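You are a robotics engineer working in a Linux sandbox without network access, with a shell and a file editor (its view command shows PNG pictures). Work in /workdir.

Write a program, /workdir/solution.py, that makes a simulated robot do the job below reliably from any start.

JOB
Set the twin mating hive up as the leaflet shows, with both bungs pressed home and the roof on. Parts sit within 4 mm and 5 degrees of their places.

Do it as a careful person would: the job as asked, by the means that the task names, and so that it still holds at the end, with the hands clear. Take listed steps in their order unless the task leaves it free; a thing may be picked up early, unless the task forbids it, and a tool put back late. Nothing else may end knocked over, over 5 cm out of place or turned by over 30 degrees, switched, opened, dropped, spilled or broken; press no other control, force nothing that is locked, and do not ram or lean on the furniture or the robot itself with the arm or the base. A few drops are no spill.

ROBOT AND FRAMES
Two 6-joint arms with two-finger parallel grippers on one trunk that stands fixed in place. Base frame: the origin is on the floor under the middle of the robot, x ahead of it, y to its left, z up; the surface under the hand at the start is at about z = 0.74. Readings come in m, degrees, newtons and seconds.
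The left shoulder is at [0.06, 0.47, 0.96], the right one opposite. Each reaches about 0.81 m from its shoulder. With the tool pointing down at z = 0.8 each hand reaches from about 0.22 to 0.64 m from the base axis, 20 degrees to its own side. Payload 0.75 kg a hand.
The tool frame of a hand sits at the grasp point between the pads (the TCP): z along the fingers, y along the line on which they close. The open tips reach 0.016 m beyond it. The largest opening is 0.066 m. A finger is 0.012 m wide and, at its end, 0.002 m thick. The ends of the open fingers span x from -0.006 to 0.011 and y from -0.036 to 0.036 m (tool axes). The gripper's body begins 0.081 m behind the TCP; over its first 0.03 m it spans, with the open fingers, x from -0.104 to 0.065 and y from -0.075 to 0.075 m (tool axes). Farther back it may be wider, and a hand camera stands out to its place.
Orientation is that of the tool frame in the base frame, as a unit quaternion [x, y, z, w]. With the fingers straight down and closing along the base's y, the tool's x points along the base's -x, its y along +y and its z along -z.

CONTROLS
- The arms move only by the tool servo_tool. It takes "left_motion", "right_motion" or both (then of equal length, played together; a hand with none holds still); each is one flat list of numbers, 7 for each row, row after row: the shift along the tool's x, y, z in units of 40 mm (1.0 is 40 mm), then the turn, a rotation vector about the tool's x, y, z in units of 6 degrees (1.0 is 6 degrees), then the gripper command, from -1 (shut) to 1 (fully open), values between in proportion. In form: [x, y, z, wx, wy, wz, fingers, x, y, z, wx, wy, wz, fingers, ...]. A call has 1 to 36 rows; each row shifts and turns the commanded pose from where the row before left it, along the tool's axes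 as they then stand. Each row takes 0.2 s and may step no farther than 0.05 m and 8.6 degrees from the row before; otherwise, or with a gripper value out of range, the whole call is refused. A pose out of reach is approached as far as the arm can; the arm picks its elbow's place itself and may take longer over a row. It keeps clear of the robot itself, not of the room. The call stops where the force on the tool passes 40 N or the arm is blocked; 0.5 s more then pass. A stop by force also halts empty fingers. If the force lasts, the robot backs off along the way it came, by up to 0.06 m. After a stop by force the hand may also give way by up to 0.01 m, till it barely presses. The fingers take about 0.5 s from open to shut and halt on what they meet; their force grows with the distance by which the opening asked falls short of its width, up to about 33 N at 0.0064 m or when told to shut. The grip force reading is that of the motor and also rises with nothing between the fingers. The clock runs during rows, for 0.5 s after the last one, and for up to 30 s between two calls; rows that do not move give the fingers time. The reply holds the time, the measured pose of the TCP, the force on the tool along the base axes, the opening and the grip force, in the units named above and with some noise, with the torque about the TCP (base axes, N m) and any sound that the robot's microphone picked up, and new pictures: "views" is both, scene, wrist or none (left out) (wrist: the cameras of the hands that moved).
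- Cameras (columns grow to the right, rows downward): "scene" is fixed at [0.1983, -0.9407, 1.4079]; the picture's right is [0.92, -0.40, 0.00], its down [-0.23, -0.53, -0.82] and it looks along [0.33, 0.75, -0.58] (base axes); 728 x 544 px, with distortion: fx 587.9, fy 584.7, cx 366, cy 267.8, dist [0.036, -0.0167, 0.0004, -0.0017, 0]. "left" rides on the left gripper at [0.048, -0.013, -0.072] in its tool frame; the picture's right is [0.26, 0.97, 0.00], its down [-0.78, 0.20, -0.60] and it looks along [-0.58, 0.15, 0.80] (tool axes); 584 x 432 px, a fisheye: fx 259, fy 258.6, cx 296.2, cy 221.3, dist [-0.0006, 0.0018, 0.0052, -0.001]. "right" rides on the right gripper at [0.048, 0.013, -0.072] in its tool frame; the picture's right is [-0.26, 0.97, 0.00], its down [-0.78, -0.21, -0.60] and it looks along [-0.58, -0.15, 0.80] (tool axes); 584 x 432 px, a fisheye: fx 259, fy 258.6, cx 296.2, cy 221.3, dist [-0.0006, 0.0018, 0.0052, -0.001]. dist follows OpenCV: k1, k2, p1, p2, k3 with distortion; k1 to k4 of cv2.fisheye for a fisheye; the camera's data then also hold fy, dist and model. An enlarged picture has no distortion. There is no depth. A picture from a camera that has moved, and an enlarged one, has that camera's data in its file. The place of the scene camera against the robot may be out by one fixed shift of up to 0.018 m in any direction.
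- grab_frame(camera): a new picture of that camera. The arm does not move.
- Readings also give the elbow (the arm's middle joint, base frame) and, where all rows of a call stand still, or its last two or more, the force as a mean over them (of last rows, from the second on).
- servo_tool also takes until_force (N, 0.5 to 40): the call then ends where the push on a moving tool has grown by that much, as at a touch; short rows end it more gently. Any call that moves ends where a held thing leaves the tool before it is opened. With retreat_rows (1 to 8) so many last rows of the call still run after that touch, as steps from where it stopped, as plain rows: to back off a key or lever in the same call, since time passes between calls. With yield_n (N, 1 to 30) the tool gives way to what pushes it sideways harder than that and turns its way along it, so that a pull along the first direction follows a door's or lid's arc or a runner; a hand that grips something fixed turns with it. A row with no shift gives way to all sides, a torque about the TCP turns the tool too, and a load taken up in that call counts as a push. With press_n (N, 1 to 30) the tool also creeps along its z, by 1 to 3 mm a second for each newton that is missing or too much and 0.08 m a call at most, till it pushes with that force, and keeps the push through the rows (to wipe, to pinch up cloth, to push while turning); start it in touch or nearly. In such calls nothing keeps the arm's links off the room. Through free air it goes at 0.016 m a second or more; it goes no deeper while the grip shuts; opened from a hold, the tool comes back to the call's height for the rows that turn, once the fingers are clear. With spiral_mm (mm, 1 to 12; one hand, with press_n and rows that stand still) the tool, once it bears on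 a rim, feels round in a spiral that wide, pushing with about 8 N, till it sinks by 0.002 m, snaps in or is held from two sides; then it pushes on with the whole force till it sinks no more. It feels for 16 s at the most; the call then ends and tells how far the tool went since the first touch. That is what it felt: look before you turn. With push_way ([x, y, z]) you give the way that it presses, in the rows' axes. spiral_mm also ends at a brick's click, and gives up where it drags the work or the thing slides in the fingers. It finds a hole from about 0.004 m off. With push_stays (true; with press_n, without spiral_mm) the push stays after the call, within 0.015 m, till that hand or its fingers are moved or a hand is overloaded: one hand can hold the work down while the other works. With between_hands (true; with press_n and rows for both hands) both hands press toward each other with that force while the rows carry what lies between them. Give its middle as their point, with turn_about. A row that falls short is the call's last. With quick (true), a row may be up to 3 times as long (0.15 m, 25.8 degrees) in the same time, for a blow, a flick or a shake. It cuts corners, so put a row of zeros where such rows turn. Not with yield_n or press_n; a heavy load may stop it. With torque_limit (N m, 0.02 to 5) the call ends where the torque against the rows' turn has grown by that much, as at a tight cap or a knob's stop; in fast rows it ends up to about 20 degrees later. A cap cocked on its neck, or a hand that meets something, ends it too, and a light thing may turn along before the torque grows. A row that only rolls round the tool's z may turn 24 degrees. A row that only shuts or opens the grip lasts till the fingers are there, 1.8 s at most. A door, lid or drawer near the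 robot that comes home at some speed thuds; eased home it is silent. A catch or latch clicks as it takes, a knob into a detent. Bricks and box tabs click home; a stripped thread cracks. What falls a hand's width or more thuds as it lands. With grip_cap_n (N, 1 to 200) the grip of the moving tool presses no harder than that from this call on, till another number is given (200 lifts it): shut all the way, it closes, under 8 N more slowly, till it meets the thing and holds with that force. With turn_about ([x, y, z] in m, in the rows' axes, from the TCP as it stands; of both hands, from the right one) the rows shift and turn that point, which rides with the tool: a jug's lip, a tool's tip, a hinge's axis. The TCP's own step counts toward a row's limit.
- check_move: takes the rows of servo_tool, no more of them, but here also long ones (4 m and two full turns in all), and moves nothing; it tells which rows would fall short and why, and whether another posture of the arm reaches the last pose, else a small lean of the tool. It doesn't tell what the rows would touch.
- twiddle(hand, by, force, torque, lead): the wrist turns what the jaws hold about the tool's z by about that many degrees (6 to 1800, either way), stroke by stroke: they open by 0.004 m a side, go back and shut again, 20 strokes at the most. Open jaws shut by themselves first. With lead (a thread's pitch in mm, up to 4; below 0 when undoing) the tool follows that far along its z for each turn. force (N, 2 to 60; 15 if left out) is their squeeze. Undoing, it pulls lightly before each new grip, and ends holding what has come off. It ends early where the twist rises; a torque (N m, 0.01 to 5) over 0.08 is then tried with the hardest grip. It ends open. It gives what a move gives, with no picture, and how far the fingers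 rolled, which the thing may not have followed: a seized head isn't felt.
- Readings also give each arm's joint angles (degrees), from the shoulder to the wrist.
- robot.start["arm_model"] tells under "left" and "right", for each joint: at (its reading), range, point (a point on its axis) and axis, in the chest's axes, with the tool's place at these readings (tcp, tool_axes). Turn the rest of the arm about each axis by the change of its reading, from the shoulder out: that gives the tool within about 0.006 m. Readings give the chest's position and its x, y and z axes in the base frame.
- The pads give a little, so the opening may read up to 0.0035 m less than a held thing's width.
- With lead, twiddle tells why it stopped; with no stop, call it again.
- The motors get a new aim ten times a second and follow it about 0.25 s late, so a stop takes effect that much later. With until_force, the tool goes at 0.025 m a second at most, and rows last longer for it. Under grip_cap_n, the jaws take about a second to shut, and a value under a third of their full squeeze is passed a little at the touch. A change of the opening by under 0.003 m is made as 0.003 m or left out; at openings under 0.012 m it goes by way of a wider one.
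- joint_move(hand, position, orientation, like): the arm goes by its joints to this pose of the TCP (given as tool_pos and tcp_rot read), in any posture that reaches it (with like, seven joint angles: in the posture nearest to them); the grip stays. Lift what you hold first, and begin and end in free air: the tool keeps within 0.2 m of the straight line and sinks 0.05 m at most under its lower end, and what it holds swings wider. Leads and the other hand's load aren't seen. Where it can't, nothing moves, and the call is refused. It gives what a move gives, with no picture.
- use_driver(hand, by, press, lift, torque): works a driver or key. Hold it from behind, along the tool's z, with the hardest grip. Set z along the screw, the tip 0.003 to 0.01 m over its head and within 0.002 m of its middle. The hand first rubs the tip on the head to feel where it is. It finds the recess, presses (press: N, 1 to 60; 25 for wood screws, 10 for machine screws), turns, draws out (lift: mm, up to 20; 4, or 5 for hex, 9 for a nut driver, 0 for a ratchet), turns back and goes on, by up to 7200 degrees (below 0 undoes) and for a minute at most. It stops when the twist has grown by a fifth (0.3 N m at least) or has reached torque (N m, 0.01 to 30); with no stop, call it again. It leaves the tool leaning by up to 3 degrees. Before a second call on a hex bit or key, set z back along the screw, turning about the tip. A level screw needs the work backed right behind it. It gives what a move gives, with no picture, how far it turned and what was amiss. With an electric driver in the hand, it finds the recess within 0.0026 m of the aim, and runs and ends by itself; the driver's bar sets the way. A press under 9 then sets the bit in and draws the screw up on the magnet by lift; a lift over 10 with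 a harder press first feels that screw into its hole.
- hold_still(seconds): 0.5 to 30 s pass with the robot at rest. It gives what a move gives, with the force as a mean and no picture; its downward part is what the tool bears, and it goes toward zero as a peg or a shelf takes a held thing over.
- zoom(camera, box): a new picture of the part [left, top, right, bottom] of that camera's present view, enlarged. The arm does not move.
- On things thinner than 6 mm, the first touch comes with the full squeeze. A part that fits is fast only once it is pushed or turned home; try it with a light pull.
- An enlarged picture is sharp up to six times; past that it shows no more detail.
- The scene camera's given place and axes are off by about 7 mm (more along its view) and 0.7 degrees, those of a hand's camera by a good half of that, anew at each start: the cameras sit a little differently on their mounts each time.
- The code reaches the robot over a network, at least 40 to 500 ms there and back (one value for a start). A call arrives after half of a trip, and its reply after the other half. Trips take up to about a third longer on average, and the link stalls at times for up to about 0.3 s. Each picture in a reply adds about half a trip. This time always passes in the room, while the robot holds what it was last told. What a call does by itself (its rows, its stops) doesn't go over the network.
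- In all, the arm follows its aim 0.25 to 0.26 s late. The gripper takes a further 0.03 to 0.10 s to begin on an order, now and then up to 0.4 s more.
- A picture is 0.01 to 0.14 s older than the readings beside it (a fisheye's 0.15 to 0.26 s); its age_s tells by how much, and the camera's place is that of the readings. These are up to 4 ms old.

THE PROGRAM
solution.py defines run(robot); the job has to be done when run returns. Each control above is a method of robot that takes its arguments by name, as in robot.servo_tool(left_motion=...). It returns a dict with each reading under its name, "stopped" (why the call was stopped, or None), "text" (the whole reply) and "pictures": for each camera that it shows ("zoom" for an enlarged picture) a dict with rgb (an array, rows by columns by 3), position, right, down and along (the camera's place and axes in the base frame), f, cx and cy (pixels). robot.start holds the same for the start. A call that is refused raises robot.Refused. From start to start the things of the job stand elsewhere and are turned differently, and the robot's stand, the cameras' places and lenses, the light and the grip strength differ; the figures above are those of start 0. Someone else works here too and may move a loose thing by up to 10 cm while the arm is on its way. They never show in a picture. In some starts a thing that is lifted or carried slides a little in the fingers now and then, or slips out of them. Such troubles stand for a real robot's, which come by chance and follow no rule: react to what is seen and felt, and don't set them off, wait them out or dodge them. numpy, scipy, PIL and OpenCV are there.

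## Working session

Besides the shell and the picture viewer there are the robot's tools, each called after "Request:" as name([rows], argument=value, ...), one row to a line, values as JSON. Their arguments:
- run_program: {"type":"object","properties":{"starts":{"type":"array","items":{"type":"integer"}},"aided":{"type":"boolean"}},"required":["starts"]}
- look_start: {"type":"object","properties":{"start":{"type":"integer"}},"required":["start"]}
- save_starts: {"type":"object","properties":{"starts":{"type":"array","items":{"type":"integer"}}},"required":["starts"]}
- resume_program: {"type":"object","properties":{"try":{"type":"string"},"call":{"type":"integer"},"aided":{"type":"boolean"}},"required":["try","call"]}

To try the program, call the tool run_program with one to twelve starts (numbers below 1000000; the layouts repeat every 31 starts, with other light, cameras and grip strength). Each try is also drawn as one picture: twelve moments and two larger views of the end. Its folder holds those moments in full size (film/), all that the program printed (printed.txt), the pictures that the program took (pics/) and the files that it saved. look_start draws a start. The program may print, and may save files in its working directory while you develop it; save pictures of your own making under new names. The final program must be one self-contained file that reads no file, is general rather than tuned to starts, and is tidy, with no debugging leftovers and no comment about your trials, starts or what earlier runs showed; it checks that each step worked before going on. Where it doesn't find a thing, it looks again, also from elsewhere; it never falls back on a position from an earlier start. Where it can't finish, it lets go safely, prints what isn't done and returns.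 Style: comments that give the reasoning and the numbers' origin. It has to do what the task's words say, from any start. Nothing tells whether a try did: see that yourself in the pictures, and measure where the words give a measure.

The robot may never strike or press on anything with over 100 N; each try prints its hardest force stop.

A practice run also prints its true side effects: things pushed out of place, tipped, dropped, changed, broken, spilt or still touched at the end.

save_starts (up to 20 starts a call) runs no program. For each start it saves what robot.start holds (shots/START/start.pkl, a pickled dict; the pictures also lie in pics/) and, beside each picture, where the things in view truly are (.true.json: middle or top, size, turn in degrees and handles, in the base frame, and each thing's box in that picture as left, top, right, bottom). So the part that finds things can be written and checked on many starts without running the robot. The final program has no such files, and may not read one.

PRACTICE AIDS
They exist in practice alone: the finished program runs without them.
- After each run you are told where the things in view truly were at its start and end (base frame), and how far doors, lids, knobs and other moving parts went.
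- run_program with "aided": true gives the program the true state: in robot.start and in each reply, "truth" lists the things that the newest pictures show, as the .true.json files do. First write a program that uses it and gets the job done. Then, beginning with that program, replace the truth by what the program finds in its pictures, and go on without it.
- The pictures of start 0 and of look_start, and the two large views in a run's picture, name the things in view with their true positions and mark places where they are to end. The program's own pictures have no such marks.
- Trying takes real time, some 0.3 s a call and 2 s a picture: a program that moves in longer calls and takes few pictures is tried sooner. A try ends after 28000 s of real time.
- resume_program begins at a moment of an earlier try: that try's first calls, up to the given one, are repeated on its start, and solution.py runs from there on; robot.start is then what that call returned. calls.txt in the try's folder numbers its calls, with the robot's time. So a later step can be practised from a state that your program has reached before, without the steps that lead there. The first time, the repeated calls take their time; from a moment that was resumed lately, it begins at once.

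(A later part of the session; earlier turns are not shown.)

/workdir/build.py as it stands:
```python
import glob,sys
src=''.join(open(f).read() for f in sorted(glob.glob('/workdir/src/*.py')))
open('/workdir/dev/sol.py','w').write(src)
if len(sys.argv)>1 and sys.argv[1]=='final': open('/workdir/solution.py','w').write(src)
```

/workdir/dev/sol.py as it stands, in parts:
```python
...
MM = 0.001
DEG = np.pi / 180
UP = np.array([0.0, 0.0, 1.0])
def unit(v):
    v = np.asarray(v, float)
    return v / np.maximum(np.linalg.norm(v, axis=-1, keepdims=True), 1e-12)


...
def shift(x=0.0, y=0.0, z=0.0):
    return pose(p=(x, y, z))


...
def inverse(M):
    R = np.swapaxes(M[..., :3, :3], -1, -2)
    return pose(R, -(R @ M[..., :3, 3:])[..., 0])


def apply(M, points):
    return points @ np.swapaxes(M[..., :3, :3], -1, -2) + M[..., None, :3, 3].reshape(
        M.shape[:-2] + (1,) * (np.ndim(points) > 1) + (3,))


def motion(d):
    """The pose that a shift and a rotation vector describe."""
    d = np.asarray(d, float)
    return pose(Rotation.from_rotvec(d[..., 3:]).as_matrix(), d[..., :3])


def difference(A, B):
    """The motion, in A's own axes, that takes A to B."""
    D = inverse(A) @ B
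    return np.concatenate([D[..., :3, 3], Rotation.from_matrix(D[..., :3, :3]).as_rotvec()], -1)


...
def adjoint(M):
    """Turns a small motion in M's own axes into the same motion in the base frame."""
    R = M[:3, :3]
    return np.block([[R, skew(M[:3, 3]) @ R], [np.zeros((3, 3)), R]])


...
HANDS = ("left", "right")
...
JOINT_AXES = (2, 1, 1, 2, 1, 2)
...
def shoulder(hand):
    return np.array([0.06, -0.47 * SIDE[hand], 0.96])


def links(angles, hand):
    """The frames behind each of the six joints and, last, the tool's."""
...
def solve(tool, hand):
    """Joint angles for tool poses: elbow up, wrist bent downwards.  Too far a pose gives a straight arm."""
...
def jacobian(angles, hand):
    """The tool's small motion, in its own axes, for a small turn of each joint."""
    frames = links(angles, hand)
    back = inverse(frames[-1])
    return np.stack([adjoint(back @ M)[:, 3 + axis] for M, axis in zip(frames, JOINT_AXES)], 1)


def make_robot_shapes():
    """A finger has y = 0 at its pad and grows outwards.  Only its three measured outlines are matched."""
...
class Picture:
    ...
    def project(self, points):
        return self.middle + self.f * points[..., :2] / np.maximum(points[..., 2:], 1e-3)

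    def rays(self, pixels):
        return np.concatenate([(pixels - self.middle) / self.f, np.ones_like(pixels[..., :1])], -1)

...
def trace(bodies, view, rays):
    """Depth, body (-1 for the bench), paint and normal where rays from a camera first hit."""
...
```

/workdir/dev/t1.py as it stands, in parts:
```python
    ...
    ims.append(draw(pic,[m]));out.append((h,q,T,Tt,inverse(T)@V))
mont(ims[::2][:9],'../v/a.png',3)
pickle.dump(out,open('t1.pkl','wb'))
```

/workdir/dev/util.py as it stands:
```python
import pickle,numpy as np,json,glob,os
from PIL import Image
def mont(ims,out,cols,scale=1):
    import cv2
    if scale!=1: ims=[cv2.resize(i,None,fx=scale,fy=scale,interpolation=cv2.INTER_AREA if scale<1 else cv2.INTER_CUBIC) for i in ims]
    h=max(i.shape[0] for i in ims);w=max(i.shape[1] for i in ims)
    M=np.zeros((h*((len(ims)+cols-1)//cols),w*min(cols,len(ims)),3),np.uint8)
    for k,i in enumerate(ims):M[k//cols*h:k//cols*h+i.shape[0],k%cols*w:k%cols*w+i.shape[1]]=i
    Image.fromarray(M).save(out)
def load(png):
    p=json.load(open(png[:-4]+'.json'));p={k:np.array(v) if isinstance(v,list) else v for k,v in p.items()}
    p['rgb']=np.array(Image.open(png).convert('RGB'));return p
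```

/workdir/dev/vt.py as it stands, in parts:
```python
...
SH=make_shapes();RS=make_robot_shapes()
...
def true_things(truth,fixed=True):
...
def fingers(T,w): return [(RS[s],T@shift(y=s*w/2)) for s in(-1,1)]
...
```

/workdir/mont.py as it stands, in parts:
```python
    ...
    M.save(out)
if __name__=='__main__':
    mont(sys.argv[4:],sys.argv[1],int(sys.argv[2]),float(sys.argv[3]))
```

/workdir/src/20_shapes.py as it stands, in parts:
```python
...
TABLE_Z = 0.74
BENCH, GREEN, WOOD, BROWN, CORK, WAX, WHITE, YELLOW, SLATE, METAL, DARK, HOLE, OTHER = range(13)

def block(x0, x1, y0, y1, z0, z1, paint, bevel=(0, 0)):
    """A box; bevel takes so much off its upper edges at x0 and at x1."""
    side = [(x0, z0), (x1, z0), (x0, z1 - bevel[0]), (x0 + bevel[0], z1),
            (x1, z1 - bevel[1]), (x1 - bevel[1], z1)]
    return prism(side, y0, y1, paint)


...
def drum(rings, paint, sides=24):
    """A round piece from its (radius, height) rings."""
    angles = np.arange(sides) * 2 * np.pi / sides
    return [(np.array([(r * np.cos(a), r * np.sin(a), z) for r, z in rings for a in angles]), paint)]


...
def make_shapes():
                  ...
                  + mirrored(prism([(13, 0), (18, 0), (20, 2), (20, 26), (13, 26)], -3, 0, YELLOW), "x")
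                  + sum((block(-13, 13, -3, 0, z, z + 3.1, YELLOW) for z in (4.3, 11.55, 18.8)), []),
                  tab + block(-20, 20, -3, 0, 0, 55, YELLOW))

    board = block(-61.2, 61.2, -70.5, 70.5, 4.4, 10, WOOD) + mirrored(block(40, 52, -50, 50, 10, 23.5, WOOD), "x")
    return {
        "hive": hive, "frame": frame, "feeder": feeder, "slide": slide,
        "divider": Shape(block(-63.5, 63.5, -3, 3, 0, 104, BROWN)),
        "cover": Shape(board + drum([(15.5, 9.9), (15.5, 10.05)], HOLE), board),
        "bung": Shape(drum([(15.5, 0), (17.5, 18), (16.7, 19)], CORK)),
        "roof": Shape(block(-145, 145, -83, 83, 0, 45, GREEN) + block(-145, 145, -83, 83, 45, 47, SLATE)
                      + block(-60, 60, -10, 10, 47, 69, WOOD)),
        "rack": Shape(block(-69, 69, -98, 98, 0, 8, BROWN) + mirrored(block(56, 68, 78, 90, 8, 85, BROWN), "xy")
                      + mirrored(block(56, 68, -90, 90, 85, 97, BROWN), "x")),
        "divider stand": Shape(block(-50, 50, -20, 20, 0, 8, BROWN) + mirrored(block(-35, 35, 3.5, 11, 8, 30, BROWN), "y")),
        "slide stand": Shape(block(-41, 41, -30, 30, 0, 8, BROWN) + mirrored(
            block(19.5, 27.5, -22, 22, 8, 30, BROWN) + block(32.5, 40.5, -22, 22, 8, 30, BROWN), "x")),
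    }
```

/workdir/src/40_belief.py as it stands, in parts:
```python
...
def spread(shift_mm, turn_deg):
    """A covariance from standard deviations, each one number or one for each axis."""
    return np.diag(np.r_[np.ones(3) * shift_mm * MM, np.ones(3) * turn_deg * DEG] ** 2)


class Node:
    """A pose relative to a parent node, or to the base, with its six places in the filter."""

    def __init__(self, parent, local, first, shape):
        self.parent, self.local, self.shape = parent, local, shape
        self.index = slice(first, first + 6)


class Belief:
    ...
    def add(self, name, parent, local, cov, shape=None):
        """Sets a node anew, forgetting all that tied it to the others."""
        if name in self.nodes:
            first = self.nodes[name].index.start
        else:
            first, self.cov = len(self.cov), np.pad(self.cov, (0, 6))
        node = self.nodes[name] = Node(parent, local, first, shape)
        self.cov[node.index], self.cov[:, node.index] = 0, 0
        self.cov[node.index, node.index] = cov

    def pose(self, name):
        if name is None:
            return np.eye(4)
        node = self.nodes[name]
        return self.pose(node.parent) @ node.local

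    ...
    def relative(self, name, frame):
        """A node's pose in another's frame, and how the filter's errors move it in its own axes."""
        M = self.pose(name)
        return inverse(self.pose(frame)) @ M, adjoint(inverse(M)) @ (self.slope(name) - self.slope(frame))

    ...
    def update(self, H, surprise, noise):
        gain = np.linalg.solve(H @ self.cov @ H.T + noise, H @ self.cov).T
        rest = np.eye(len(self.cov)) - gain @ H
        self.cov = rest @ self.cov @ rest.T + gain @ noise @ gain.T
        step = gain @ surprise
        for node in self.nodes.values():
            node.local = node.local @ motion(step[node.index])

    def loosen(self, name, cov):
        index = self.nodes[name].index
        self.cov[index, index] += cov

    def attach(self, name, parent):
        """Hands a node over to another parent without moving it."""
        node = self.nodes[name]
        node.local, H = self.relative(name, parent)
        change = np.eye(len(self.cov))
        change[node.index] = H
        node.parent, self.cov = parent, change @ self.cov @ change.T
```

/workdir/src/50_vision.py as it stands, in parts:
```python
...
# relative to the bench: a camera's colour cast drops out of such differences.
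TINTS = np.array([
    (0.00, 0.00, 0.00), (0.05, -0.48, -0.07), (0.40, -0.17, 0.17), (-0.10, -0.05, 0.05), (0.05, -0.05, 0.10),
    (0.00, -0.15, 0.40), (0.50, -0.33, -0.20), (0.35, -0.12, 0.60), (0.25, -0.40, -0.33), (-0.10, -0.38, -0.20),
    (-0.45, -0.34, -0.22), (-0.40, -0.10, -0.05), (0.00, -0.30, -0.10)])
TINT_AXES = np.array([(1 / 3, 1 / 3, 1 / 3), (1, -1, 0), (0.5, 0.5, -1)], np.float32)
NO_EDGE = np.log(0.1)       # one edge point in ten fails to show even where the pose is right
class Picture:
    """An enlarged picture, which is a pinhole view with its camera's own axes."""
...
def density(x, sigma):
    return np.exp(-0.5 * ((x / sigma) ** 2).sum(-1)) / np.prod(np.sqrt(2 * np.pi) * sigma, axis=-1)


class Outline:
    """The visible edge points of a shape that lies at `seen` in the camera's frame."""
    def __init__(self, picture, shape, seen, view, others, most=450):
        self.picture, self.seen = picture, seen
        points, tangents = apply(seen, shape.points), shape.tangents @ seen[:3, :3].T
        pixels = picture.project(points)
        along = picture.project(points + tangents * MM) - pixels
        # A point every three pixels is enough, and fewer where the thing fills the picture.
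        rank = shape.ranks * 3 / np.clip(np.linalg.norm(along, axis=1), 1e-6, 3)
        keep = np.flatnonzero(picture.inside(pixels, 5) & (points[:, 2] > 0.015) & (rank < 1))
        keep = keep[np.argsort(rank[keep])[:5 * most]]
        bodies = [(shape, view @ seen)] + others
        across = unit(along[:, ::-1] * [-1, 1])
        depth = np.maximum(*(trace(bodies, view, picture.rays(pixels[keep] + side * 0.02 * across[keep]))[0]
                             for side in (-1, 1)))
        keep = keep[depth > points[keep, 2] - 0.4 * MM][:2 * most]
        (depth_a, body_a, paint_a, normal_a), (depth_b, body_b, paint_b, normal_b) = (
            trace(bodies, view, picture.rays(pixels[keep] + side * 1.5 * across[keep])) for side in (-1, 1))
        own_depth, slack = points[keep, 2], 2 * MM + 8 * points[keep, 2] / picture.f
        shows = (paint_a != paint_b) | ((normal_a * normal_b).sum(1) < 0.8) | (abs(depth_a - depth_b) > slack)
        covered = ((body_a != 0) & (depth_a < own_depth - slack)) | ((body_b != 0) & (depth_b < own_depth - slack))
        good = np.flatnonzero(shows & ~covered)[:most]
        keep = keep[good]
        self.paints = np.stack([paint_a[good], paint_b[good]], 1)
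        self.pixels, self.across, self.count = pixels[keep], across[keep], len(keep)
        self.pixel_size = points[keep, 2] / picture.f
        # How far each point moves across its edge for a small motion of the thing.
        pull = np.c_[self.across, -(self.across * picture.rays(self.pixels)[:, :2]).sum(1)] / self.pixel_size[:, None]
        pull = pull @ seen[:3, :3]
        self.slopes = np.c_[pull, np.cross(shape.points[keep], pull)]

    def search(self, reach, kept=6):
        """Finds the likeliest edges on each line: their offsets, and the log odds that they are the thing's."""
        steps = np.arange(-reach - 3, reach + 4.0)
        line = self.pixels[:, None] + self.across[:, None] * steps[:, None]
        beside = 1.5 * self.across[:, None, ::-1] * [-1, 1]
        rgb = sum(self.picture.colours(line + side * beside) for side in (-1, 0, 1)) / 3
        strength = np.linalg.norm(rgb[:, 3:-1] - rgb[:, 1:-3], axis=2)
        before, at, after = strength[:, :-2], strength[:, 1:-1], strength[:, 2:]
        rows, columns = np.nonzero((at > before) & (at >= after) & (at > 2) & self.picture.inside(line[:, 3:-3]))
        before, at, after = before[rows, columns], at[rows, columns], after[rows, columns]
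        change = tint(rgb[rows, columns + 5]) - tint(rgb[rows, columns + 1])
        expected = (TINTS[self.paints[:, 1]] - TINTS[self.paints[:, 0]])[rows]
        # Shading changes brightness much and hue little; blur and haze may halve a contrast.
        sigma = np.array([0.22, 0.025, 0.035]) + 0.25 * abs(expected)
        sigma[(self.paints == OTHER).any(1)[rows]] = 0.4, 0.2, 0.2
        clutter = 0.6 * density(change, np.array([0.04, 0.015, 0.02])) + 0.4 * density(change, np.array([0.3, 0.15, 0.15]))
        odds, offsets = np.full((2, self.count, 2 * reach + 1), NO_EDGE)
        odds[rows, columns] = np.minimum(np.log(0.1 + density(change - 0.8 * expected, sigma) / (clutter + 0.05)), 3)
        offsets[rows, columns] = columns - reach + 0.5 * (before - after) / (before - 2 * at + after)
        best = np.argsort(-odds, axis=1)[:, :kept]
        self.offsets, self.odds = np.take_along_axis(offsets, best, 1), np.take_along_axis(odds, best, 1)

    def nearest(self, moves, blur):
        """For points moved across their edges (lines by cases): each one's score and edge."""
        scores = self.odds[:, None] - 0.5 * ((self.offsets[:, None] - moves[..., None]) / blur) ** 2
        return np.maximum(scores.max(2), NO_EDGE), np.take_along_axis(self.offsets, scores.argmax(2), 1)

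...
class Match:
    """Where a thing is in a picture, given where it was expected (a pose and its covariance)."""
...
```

```bash
cd /workdir
python - <<'EOF'
s=open('/workdir/src/40_belief.py').read()
s=s.replace('''    """A pose relative to a parent node, or to the base, with its six places in the filter."""

    def __init__(self, parent, local, first, shape):
        self.parent, self.local, self.shape = parent, local, shape
        self.index = slice(first, first + 6)
''','''    """A pose relative to a parent node or to the base, or else a plain list of constants."""

    def __init__(self, parent, local, index, shape):
        self.parent, self.local, self.index, self.shape = parent, local, index, shape

    def correct(self, step):
        self.local = self.local @ motion(step) if self.local.ndim == 2 else self.local + step
''')
s=s.replace('''            first = self.nodes[name].index.start
        else:
            first, self.cov = len(self.cov), np.pad(self.cov, (0, 6))
        node = self.nodes[name] = Node(parent, local, first, shape)
        self.cov[node.index], self.cov[:, node.index] = 0, 0
        self.cov[node.index, node.index] = cov
''','''            index = self.nodes[name].index
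        else:
            index, self.cov = slice(len(self.cov), len(self.cov) + len(cov)), np.pad(self.cov, (0, len(cov)))
        self.nodes[name] = Node(parent, local, index, shape)
        self.cov[index], self.cov[:, index] = 0, 0
        self.cov[index, index] = cov
''')
s=s.replace("            node.local = node.local @ motion(step[node.index])\n","            node.correct(step[node.index])\n")
s=s.replace('''        change = np.eye(len(self.cov))
        change[node.index] = H
        node.parent, self.cov = parent, change @ self.cov @ change.T
''','''        node.parent = parent
        self.carry(name, H)

    def carry(self, name, H):
        """The node's error becomes H times the filter's errors."""
        change = np.eye(len(self.cov))
        change[self.nodes[name].index] = H
        self.cov = change @ self.cov @ change.T
''')
open('/workdir/src/40_belief.py','w').write(s)
s=open('/workdir/src/50_vision.py').read()
a=s.index("TINTS = np.array([");b=s.index("TINT_AXES")
s=s[:a]+'''TINTS = np.array([
    (0.00, 0.00, 0.00), (0.30, -0.25, -0.07), (0.55, -0.10, 0.06), (-0.05, -0.06, 0.04), (0.20, -0.03, 0.09),
    (0.00, -0.07, 0.20), (0.50, -0.20, -0.12), (0.65, -0.08, 0.40), (0.50, -0.23, -0.16), (0.20, -0.23, -0.09),
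    (-0.40, -0.17, -0.12), (0.20, -0.19, -0.10), (0.00, -0.35, -0.45)])
'''+s[b:]
s=s.replace('''        sigma = np.array([0.22, 0.025, 0.035]) + 0.25 * abs(expected)
''','''        sigma = np.array([0.35, 0.018, 0.025]) + abs(expected) * [0, 0.3, 0.3] + abs(change[:, :1]) * [0.2, 0.04, 0.07]
''').replace("change - 0.8 * expected","change - 0.9 * expected").replace("np.array([0.04, 0.015, 0.02])) + 0.4 * density(change, np.array([0.3, 0.15, 0.15]))","np.array([0.04, 0.012, 0.016])) + 0.4 * density(change, np.array([0.35, 0.12, 0.12]))")
open('/workdir/src/50_vision.py','w').write(s)
s=open('/workdir/src/20_shapes.py').read()
s=s.replace("METAL, DARK, HOLE, OTHER = range(13)","METAL, DARK, OTHER, BLUE = range(13)").replace("board + drum([(15.5, 9.9), (15.5, 10.05)], HOLE)","board + drum([(12, 9.9), (12, 10.05)], BROWN)")
open('/workdir/src/20_shapes.py','w').write(s)
EOF
cat > src/60_world.py <<'EOF'


# ---------------------------------------------------------------------------------------------
# The world as the program knows it: the robot's readings, the belief, and looking at things.
# ---------------------------------------------------------------------------------------------

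# A hand truly lies off its reading by the joints' zero errors, a shift of the arm's foot, a shift
# of the fingers and some sag.  These constants are learnt while looking; here are their spreads.
ARM_CONSTANTS = np.r_[np.array([1.3, 0.8, 1.0, 2.5, 1.3, 1.5]) * DEG, [3.5 * MM] * 3, [0.4 * DEG] * 3,
                      [1.5 * MM] * 3, [0.7 * DEG] * 3]
ARM_REST = spread(0.9, 0.25)        # what the constants leave unexplained; it changes with the posture
READING_NOISE = spread(0.15, 0.06)


def arm_error(angles, hand):
    """How the arm's constants move the tool, in its own axes."""
    J, frames = jacobian(angles, hand), links(angles, hand)
    # Gravity bends the elbow and the wrist as the lever of the hand's weight about each of them.
    levers = [np.cross(frames[6][:3, 3] - frames[j][:3, 3], -UP) @ frames[j][:3, JOINT_AXES[j]] / length
              for j, length in ((2, 0.5), (3, 0.2), (4, 0.2))]
    return np.hstack([J, adjoint(inverse(frames[6]) @ pose(p=shoulder(hand))), np.eye(6)[:, :3], J[:, 2:5] * levers])


def camera_pose(data):
    axes = np.array([data["right"], data["down"], data["along"]]).T
    return pose(Rotation.from_matrix(axes).as_matrix(), data["position"])


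def kind_of(name):
    return name.rstrip(" 0123456789")


class Arm:
    """One arm's latest readings."""

    def __init__(self, hand, reply):
        self.hand = hand
        self.note(reply)

    def note(self, reply):
        self.read = pose(Rotation.from_quat(reply[f"{self.hand}_tcp_rot"]).as_matrix(), reply[f"{self.hand}_tool_pos"])
        self.angles = solve(self.read, self.hand)
        self.opening = reply[f"{self.hand}_grip_width"]
        self.force = np.array(reply[f"{self.hand}_wrist_force"])


class World(Belief):
    def __init__(self, robot):
        super().__init__()
        self.robot, self.rng = robot, np.random.default_rng(0)
        self.shapes, self.robot_shapes = make_shapes(), make_robot_shapes()
        self.things = []
        self.lenses = {camera: (data["f"], np.array([data["cx"], data["cy"]]), np.array(data["rgb"].shape[1::-1]))
                       for camera, data in robot.start["pictures"].items()}
        # The cameras' spreads are those that the robot's description gives.
        self.add("scene camera", None, camera_pose(robot.start["pictures"]["scene"]), spread([9, 9, 12], 0.6))
        self.arms = {hand: Arm(hand, robot.start) for hand in HANDS}
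        for hand, arm in self.arms.items():
            self.add(f"{hand} constants", None, np.zeros(len(ARM_CONSTANTS)), np.diag(ARM_CONSTANTS ** 2))
            self.add(hand, None, arm.read, np.zeros((6, 6)))
            self.follow(hand, arm.read, arm.angles, 0)
            mount = inverse(arm.read) @ camera_pose(robot.start["pictures"][hand])
            self.add(f"{hand} camera", hand, mount, spread([2.8, 2.8, 3.8], 0.3))
            self.set_fingers(hand)

    def follow(self, hand, read_before, angles_before, kept):
        """Moves a hand's node to its new reading; only the share `kept` of its unexplained error stays."""
        arm, node, constants = self.arms[hand], self.nodes[hand], self.nodes[f"{hand} constants"]
        change = arm_error(arm.angles, hand) - kept * arm_error(angles_before, hand)
        node.local = arm.read @ motion(kept * difference(read_before, node.local) + change @ constants.local)
        H = np.zeros((6, len(self.cov)))
        H[:, node.index], H[:, constants.index] = kept * np.eye(6), change
        self.carry(hand, H)
        self.loosen(hand, (1 - kept ** 2) * ARM_REST + READING_NOISE)

    def set_fingers(self, hand):
        for side in (-1, 1):
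            self.add(f"{hand} finger {side + 1}", hand, shift(y=side * self.arms[hand].opening / 2),
                     spread([0.1, 0.2, 0.1], 0.1), self.robot_shapes[side])

    def note(self, reply):
        """Takes in the readings of a reply."""
        for hand, arm in self.arms.items():
            read, angles = arm.read, arm.angles
            arm.note(reply)
            if not np.array_equal(read, arm.read):
                self.follow(hand, read, angles, np.exp(-np.linalg.norm(arm.angles - angles) / (50 * DEG)))
            self.set_fingers(hand)

    def reading_for(self, hand, tool):
        """What the hand has to read for it to truly lie at a pose."""
        arm, constants = self.arms[hand], self.nodes[f"{hand} constants"].local
        error = difference(arm.read, self.pose(hand))
        angles = solve(tool @ inverse(motion(error)), hand)
        error += (arm_error(angles, hand) - arm_error(arm.angles, hand)) @ constants
        return tool @ inverse(motion(error))

    def bodies(self, without=None):
        """Everything that can hide something in a picture."""
        found = [(node.shape, self.pose(name)) for name, node in self.nodes.items() if node.shape and name != without]
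        for hand, arm in self.arms.items():
            frames = links(arm.angles, hand)
            found += [(self.robot_shapes["palm"], self.pose(hand)), (self.robot_shapes["forearm"], frames[3]),
                      (self.robot_shapes["upper arm"], frames[1])]
        return found

    def corners(self, *names):
        return np.vstack([apply(self.pose(name), self.nodes[name].shape.corners) for name in names])

    def shoot(self, camera, points=None, margin=0.015):
        """An enlarged picture that holds these points, or the whole view."""
        f, middle, size = self.lenses[camera]
        low, high = np.zeros(2), size
        if points is not None:
            seen = apply(inverse(self.pose(f"{camera} camera")), points)
            off_axis = np.linalg.norm(seen[:, :2], axis=1, keepdims=True)
            angle = np.arctan2(off_axis, seen[:, 2:])
            # The scene camera is nearly a pinhole; a fisheye's radius grows with the angle itself.
            pixels = middle + f * unit(seen[:, :2]) * (np.tan(np.minimum(angle, 1.3)) if camera == "scene"
                                                       else np.minimum(angle, 0.9))
            room = f * margin / np.median(np.linalg.norm(seen, axis=1))
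            low, high = pixels.min(0) - room, pixels.max(0) + room
            half = np.minimum(np.maximum((high - low) / 2, size / 12), size / 2)     # sharp up to six times
            centre = np.clip((low + high) / 2, half, size - half)
            low, high = centre - half, centre + half
        box = [int(value) for value in np.rint(np.r_[low, high])]
        return Picture(self.robot.zoom(camera=camera, box=box)["pictures"]["zoom"], camera)

    def match(self, picture, name, extra=0):
        seen, H = self.relative(name, f"{picture.camera} camera")
        match = Match(picture, self.nodes[name].shape, seen, H @ self.cov @ H.T + extra,
                      self.pose(f"{picture.camera} camera"), self.bodies(name), self.rng)
        match.slope = H
        return match

    def absorb(self, match):
        """A match is never better than a quarter of a pixel, nor than the shapes themselves."""
        blur = np.hypot(0.1 * MM, 0.25 * np.median(match.outline.pixel_size))
        self.update(match.slope, match.motion, match.noise + spread(blur / MM, 0.1))
EOF
python build.py && cat > dev/replay.py <<'EOF'
"""poses for the pictures of the data-collection runs -> views.pkl"""
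from vt import *
class Fake: pass
VIEWS=[]
for f,s in(('009_start8',8),('009_start13',13),('006_start12',12),('007_start8',8)):
    L,P=pickle.load(open(f'../runs/{f}/data.pkl','rb'));rb=Fake();rb.start=pickle.load(open(f'../shots/{s}/start.pkl','rb'));W=World(rb);names=[]
    for n,(k,M) in enumerate(true_things(P[0]['truth'])):
        c=spread([.4,.4,.05],[.02,.02,.4]) if k not in('slide','rack','slide stand') else spread(1,1) if k=='slide' else spread([3,3,.05],.02)
        W.add(f'{k} {n}',None,M,c,W.shapes[k]);names.append(f'{k} {n}')
    sup={};nstep=0
    for p in P:
        h=p['cam']
        if p['box'] is None:continue
        if p['tag']=='step':
            nstep+=1
            if nstep%12:continue
        W.note(p['r']);pic=Picture(p,h);got=[]
        todo=([] if h=='scene' else [f'{h} finger 0',f'{h} finger 2'])+sorted([x for x in names if kind_of(x) in('hive','cover','roof','frame','feeder','divider','slide','bung')],key=lambda x:kind_of(x)!='hive')
        for name in todo:
            m=W.match(pic,name);k=kind_of(name)
            if m.count>20:sup.setdefault(k.split()[-1],[]).append(m.support)
            if m.count>20 and m.support>.4:W.absorb(m);got.append(k)
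        VIEWS.append(dict(run=f,cam=h,tag=p['tag'],data={k:p[k] for k in('rgb','f','cx','cy')},V=W.pose(h+' camera'),things={n:W.pose(n) for n in names},got=got,
            hands={g:(W.pose(g),W.arms[g].opening) for g in HANDS}))
    print(f,{k:np.percentile(v,[10,50]).round(2) for k,v in sup.items()})
pickle.dump(VIEWS,open('views.pkl','wb'))
for i,v in enumerate(VIEWS):
    if v['tag'] not in('view','step','hive'):print(i,v['run'][4:],v['cam'],v['tag'],len(v['got']),end='; ')
EOF
cd dev && rm st.pkl && time OMP_NUM_THREADS=1 python replay.py
```

```text
009_start8 {'hive': array([0.47, 0.6 ]), 'divider': array([0.47, 0.81]), 'frame': array([0.55, 0.71]), 'feeder': array([0.44, 0.7 ]), 'slide': array([0.47, 0.6 ]), 'cover': array([0.72, 0.86]), 'roof': array([0.63, 0.87]), 'bung': array([0.38, 0.66]), 'finger': array([0.68, 0.92])}
009_start13 {'hive': array([0.48, 0.62]), 'divider': array([0.66, 0.81]), 'frame': array([0.39, 0.61]), 'feeder': array([0.37, 0.67]), 'cover': array([0.66, 0.82]), 'slide': array([0.12, 0.43]), 'roof': array([0.61, 0.85]), 'bung': array([0.53, 0.67]), 'finger': array([0.89, 0.97])}
006_start12 {'hive': array([0.55, 0.67]), 'frame': array([0.49, 0.75]), 'feeder': array([0.61, 0.78]), 'slide': array([0.54, 0.67]), 'cover': array([0.67, 0.83]), 'roof': array([0.62, 0.87]), 'divider': array([0.38, 0.93]), 'finger': array([0.77, 0.94]), 'bung': array([0.61, 0.7 ])}
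007_start8 {'hive': array([0.65, 0.73]), 'feeder': array([0.52, 0.54]), 'cover': array([0.69, 0.81]), 'slide': array([0.5 , 0.67]), 'bung': array([0.54, 0.57]), 'finger': array([0.63, 0.97]), 'roof': array([0.6 , 0.91]), 'divider': array([0.28, 0.28])}
0 start8 scene all 15; 49 start13 scene all 14; 98 start12 scene twin mating hive 10; 99 start12 scene divider 5; 100 start12 scene mini frame 8; 101 start12 scene mini feeder 4; 102 start12 scene queen guard slide 4; 103 start12 scene inner cover 4; 104 start12 scene mini feeder 2; 105 start12 scene queen guard slide 4; 106 start12 scene inner cover 5; 107 start12 scene mating hive roof 4; 108 start12 scene cork bung 3; 109 start12 scene cork bung 1; 118 start12 left finger 12; 119 start12 left finger 10; 120 start12 left finger 9; 130 start12 right slide 3; 131 start12 right slide 2; 132 start12 right slide 1; 133 start12 right slide 4; 134 start12 right chan 2; 135 start12 right finger 1; 136 start12 right finger 1; 137 start12 right finger 0; 138 start8 scene hand 7; 139 start8 right finger 8; 140 start8 right finger 10; 141 start8 scene hand 7; 142 start8 right finger 3; 143 start8 right finger 8; 144 start8 scene hand 7; 145 start8 right finger 7; 146 start8 right finger 11; 147 start8 scene hand 7; 148 start8 right finger 5; 149 start8 right finger 8; 150 start8 scene hand 7; 151 start8 right finger 3; 152 start8 right finger 6; 153 start8 scene hand 7; 154 start8 right finger 3; 155 start8 right finger 8; 156 start8 right bung 2; 
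real	0m37.247s
user	0m36.400s
sys	0m0.649s
```

```bash
cd /workdir/dev && cat >> vt.py <<'EOF'
def crop(v,shape,M,others=(),size=430,lines=True,pad=1.15):
    """crop of view v round a shape with its visible edges"""
    pic=Picture(v['data'],v['cam']);seen=inverse(v['V'])@M;px=pic.project(apply(seen,shape.corners))
    c=(px.min(0)+px.max(0))/2;r=np.ptp(px,axis=0).max()/2*pad;k=size/2/r
    A=np.array([[k,0,size/2-k*c[0]],[0,k,size/2-k*c[1]]]);im=cv2.warpAffine(v['data']['rgb'],A,(size,size),flags=cv2.INTER_CUBIC)
    im=np.clip((im.astype(float)-30)*1.45,0,255).astype(np.uint8)
    if lines:
        P=apply(seen,shape.points);u=pic.project(P);bodies=[(shape,M)]+list(others)
        d=np.max([trace(bodies,v['V'],pic.rays(u+e))[0] for e in([.02,.01],[-.02,-.01],[.01,-.02],[-.01,.02])],0)
        u=np.rint(u[d>P[:,2]-.0004]@A[:,:2].T+A[:,2]).astype(int);u=u[((u>=0)&(u<size)).all(1)];im[u[:,1],u[:,0]]=(0,255,255)
    return im
def best_views(VIEWS,kind,shape,n=4,need=.9,offset=np.eye(4),spreadout=True):
    c=[]
    for v in VIEWS:
        pic=None
        for name,M in v['things'].items():
            if kind_of(name)!=kind:continue
            M=M@offset;X=apply(inverse(v['V'])@M,shape.corners);d=v['data'];u=X[:,:2]/X[:,2:]*d['f']+[d['cx'],d['cy']]
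            if (X[:,2]<.02).any() or ((u>0)&(u<d['rgb'].shape[1::-1])).all(1).mean()<need:continue
            oth=[b for T,w in v['hands'].values() for b in fingers(T,w)]+[(SH[kind_of(m)],Y) for m,Y in v['things'].items() if kind_of(m) in('hive','roof') and m!=name]
            if (trace(oth,v['V'],X/X[:,2:])[0]<X[:,2]-.02).mean()>1-need+.15:continue
            c.append((d['f']/X[:,2].mean(),unit(inverse(inverse(v['V'])@M)[:3,3]),v,M))
    out=[]
    for s,dirn,v,M in sorted(c,key=lambda x:-x[0]):
        if all(dirn@o[0]<.93 for o in out):out.append((dirn,v,M))
    return [(v,M) for _,v,M in out[:n]]
EOF
cat > t5.py <<'EOF'
from vt import *
V=pickle.load(open('views.pkl','rb'));ims=[]
for k in sys.argv[1:]:
    b=best_views(V,k.replace('_',' '),SH[k.replace('_',' ')]);ims+=[crop(v,SH[k.replace('_',' ')],M) for v,M in b]+[np.zeros((9,9,3),np.uint8)]*(4-len(b))
mont(ims,'../v/a.png',4)
EOF
python t5.py bung rack slide_stand divider_stand
```

```text
(no output)
```

View /workdir/v/a.png

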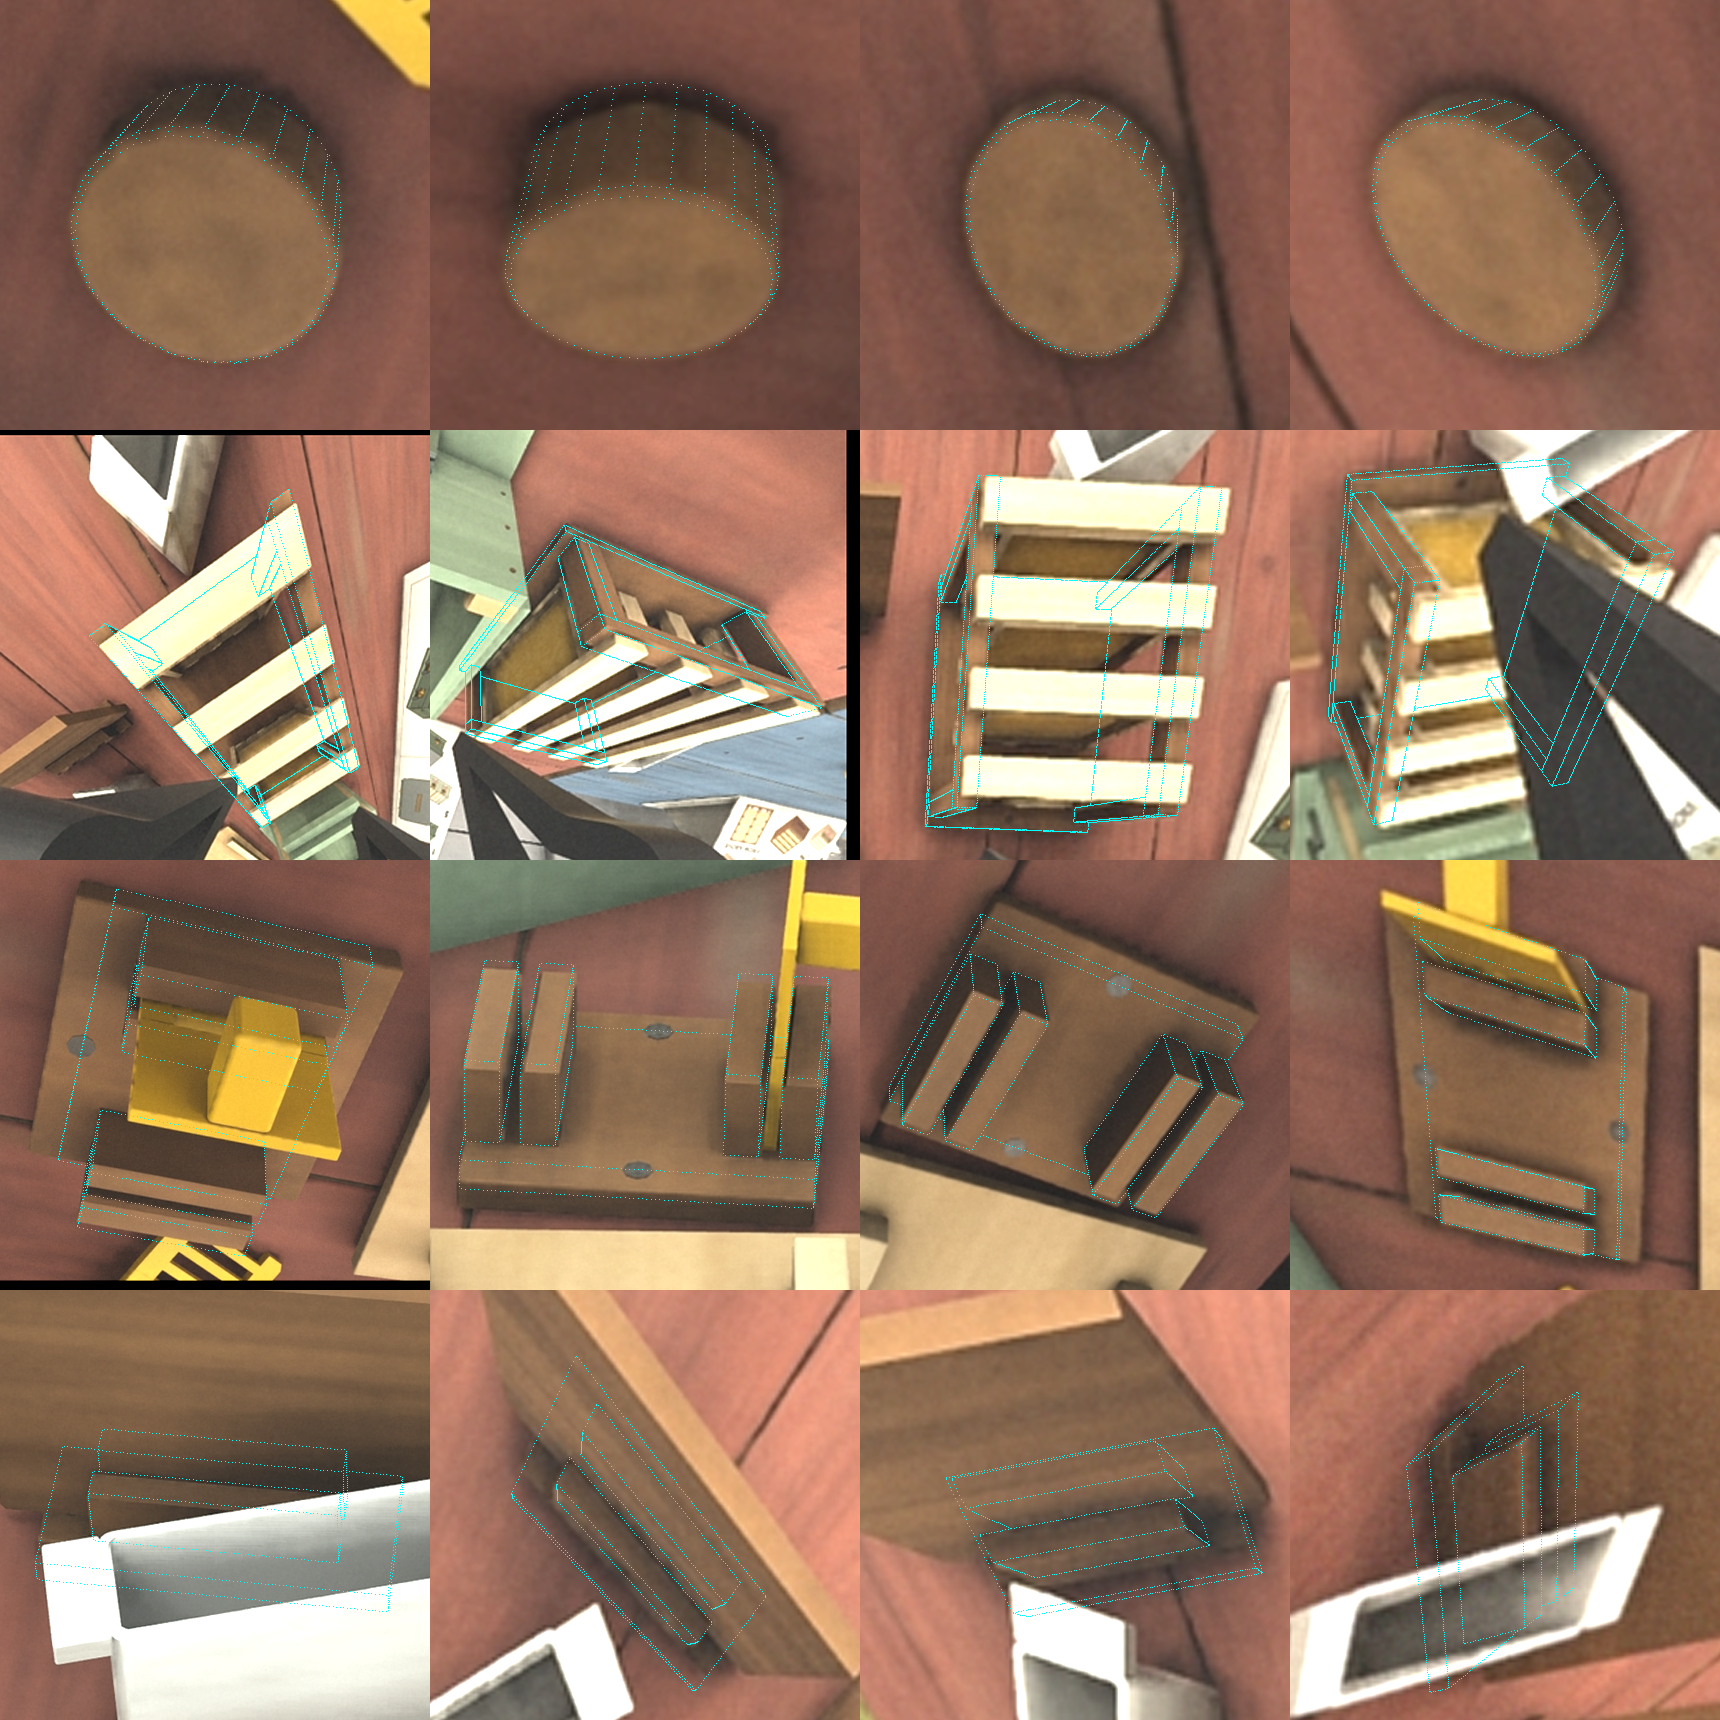

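```bash
cd /workdir && python - <<'EOF'
s=open('/workdir/src/20_shapes.py').read()
s=s.replace("drum([(15.5, 0), (17.5, 18), (16.7, 19)], CORK)","drum([(11.5, 0), (12, 6)], CORK) + drum([(17.5, 6), (17.5, 19)], CORK)")
s=s.replace("block(-41, 41, -30, 30, 0, 8, BROWN)","block(-41, 41, -40, 40, 0, 8, BROWN)").replace("27.5, -22, 22","27.5, -20, 20").replace("40.5, -22, 22","40.5, -20, 20")
s=s.replace("block(-50, 50, -20, 20, 0, 8, BROWN)","block(-55, 55, -12, 12, 0, 8, BROWN)")
open('/workdir/src/20_shapes.py','w').write(s)
s=open('/workdir/src/50_vision.py').read()
s=s.replace("self.slopes = np.c_[pull, np.cross(shape.points[keep], pull)]","self.points = shape.points[keep]\n        self.slopes = np.c_[pull, np.cross(self.points, pull)]")
open('/workdir/src/50_vision.py','w').write(s)
EOF
python build.py; cd dev; cat > planes.py <<'EOF'
"""fit the face offsets of a shape to many views:  planes.py views.pkl kind [reach_mm] [max pixel mm]"""
from vt import *
def fit(V,kind,reach=1.5,maxpx=1.2,sym=(0,1),sd=(.7,.2)):
    S=SH[kind];N,D=S.normals,S.offsets
    def key(n,d):
        n=n.copy();a=np.argmax(abs(n)>.1)
        if n[a]<0:n,d=-n,-d
        if abs(n).max()>.999 and a in sym:return ('xyz'[a],round(abs(d)*1000,2)),n*(np.sign(d) or 1)
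        if abs(n).max()>.999:return ('xyz'[a],round(d*1000,2)),n
        return None,n
    KN=[key(n,d) for n,d in zip(N,D)];keys=sorted({k for k,_ in KN if k});obs=[]
    for v in V:
        for name,M in v['things'].items():
            if kind_of(name)!=kind:continue
            seen=inverse(v['V'])@M
            if not 0<seen[2,3]/v['data']['f']<maxpx*MM:continue
            oth=[b for T,w in v['hands'].values() for b in fingers(T,w)+[(RS['palm'],T)]]+[(SH[kind_of(m)],Y) for m,Y in v['things'].items() if m!=name]
            o=Outline(Picture(v['data'],v['cam']),S,seen,v['V'],oth,1500)
            if o.count<60:continue
            o.search(int(2.5*reach*MM/o.pixel_size.mean())+3,5);A=np.zeros((o.count,len(keys)))
            on=abs(o.points@N.T-D)<2e-5
            for i in range(o.count):
                ks={KN[j][0]:KN[j][1] for j in np.flatnonzero(on[i])}
                for k,n in ks.items():
                    if k:A[i,keys.index(k)]=o.slopes[i,:3]@n
            o.picture=None;obs.append([o,A,np.zeros(6)])
    x=np.zeros(len(keys));Pi=np.linalg.inv(spread(*sd))
    for blur in np.geomspace(reach,.25,10):
        H=np.eye(len(keys))/(reach*MM)**2;g=np.zeros(len(keys));cnt=np.zeros(len(keys));tot=np.zeros(len(keys));back=[]
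        for o,A,p in obs:
            nz=np.hypot(.4,blur*MM/o.pixel_size);s,t=(a[:,0] for a in o.nearest((A@x+o.slopes@p)[:,None],nz[:,None,None]));w=(1-np.exp(NO_EDGE-s))*.2/nz**2
            B=o.slopes;Q=np.linalg.inv(B.T*w@B+Pi);C=A.T*w@B
            H+=A.T*w@A-C@Q@C.T;g+=A.T@(w*t)-C@Q@(B.T@(w*t));back.append((Q,B.T@(w*t),C));cnt+=(s>-.5)@(abs(A)*o.pixel_size[:,None]>.3);tot+=(abs(A)*o.pixel_size[:,None]>.3).sum(0)
        x=np.linalg.solve(H,g)
        for ob,(Q,b,C) in zip(obs,back):ob[2]=Q@(b-C.T@x)
    sg=np.sqrt(np.diag(np.linalg.inv(H)));print(kind,len(obs),'views')
    print('  '.join('%s%g>%.1f(%.2f,%d%%)'%(k[0],k[1],k[1]+d/MM,s/MM,100*c/t) for k,d,s,c,t in zip(keys,x,sg,cnt,tot) if t>20))
if __name__=='__main__':
    V=pickle.load(open(sys.argv[1],'rb'))
    for a in sys.argv[2:]:
        k,r,px=(a.split(',')+['1.5','1.2'])[:3];k=k.replace('_',' ')
        fit(V,k,float(r),float(px),(0,) if k in('slide',) else (0,1))
EOF
OMP_NUM_THREADS=1 python planes.py views.pkl hive,1.5,1.1 frame,1.5,1 feeder,1.5,1 divider,1.5,1 cover,1.5,1.1 roof,1.5,1.2 slide,1.5,.8 rack,3,1.2 slide_stand,3,1.2 divider_stand,4,1.2
```

```text
hive 23 views
x3.5>3.3(0.09,2%)  x10.8>12.3(0.15,7%)  x34>33.8(0.11,3%)  x34.2>35.5(0.15,7%)  x39>37.7(0.22,7%)  x44>44.0(0.11,3%)  x45.8>47.0(0.17,6%)  x69.2>70.3(0.16,8%)  x76>75.7(0.12,7%)  x78.8>79.9(0.17,6%)  x81>81.0(0.16,8%)  x86>85.8(0.11,4%)  x110.2>111.1(0.18,10%)  x122>121.4(0.08,1%)  x134>133.6(0.08,0%)  x149>148.3(0.10,1%)  y60>60.1(0.03,0%)  y64>64.0(0.11,14%)  y67>67.1(0.03,0%)  y72>72.1(0.03,0%)  y76>76.1(0.06,4%)  y78.5>78.9(0.04,1%)  y92>92.1(0.03,0%)  z-0>0.8(0.10,1%)  z10>9.7(0.09,1%)  z42>42.1(0.10,3%)  z86>85.5(0.11,2%)  z100>99.5(0.09,1%)  z104>101.3(0.08,1%)  z115>115.3(0.07,0%)
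frame 35 views
x49>46.1(0.06,4%)  x55>51.9(0.06,2%)  x66>65.9(0.05,3%)  y1>0.6(0.08,4%)  y7>6.9(0.08,1%)  y8.5>9.0(0.05,2%)  y11>10.9(0.02,0%)  z-0>0.3(0.21,5%)  z6>6.0(0.23,4%)  z83>82.6(0.16,1%)  z90>89.9(0.16,0%)
feeder 23 views
x49.5>49.2(0.04,2%)  x52>51.7(0.03,1%)  x66>66.1(0.04,2%)  y13.5>13.1(0.02,1%)  y15>14.9(0.03,2%)  y16>15.5(0.03,0%)  z-0>0.9(0.24,2%)  z2.5>-0.4(0.31,2%)  z73>72.8(0.22,5%)  z80>80.1(0.21,0%)
divider 4 views
x63.5>63.6(0.07,0%)  y3>3.0(0.03,0%)  z-0>-0.4(0.57,4%)  z104>104.5(0.53,0%)
cover 44 views
x40>40.2(0.02,0%)  x52>51.8(0.02,1%)  x61.2>61.1(0.02,1%)  y50>49.8(0.04,3%)  y70.5>70.3(0.04,0%)  z4.4>5.1(0.14,1%)  z9.9>10.6(0.15,3%)  z10>10.5(0.14,0%)  z10.05>10.6(0.15,3%)  z23.5>23.6(0.14,1%)
roof 22 views
x60>59.6(0.15,4%)  x145>144.9(0.15,0%)  y10>9.6(0.04,1%)  y83>83.1(0.06,0%)  z-0>0.2(0.22,1%)  z45>47.0(0.22,1%)  z47>47.2(0.21,0%)  z69>68.7(0.22,1%)
slide 31 views
x6>5.7(0.05,3%)  x13>13.0(0.04,3%)  x20>20.0(0.03,1%)  y-23.5>-23.2(0.16,6%)  y-3>-2.7(0.15,1%)  y0>0.0(0.15,0%)  z-0>0.2(0.11,11%)  z4.3>4.5(0.10,5%)  z7.4>7.1(0.10,4%)  z11.55>11.8(0.10,5%)  z14.65>14.6(0.10,5%)  z18.8>19.1(0.10,5%)  z21.9>21.9(0.10,4%)  z26>26.3(0.10,5%)  z37>42.6(0.17,5%)  z54.5>54.9(0.11,4%)  z55>55.0(0.10,3%)
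rack 15 views
x56>56.2(0.06,1%)  x68>67.8(0.06,0%)  x69>69.0(0.07,0%)  y78>72.3(0.12,3%)  y90>89.9(0.12,1%)  y98>97.8(0.11,3%)  z-0>-1.4(0.29,2%)  z8>8.1(0.27,1%)  z85>83.1(0.25,1%)  z97>96.5(0.24,1%)
slide stand 20 views
x19.5>19.0(0.03,1%)  x27.5>29.6(0.07,1%)  x32.5>32.6(0.04,1%)  x40.5>41.0(0.03,1%)  x41>41.1(0.03,1%)  y20>22.3(0.04,1%)  y40>38.8(0.04,0%)  z-0>0.2(0.25,2%)  z8>7.8(0.24,1%)  z30>28.4(0.24,1%)
divider stand 5 views
x35>35.3(0.29,6%)  x55>50.2(0.45,11%)  y3.5>3.4(1.21,2%)  y11>11.5(1.19,2%)  y12>12.5(1.22,3%)  z-0>-4.0(2.15,3%)  z8>10.4(1.89,4%)  z30>28.5(1.78,1%)
```

```bash
cd /workdir/dev && cat > t6.py <<'EOF'
from vt import *
V=pickle.load(open('views.pkl','rb'))
def P(v,X):return Picture(v['data'],v['cam']).project(apply(inverse(v['V']),np.array(X)))
ims=[V[0]['data']['rgb']]
c=[]
for i,v in enumerate(V):
    if v['run']=='009_start8' and v['cam']!='scene' or v['run']=='007_start8' and v['cam']!='scene':
        X=np.array([[.72,.15,.74],[.72,-.2,.74],[.9,.15,1.02],[.9,-.2,1.02]]);u=P(v,X)
        if ((u>0)&(u<584)).all() and (apply(inverse(v['V']),X)[:,2]>.05).all():c.append((i,v['cam'],round(v['data']['f'])))
print(c)
mont([cv2.resize(V[0]['data']['rgb'],None,fx=1.5,fy=1.5,interpolation=cv2.INTER_CUBIC)[:600,400:]]+[V[i]['data']['rgb'] for i,_,_ in c[:2]],'../v/a.png',3)
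EOF
python t6.py
```

```text
[(2, 'left', 136), (6, 'left', 136), (18, 'left', 136), (22, 'left', 136), (23, 'left', 136), (24, 'left', 136), (29, 'right', 136), (41, 'right', 136), (42, 'right', 136), (47, 'right', 136), (48, 'right', 136), (140, 'right', 136)]
```

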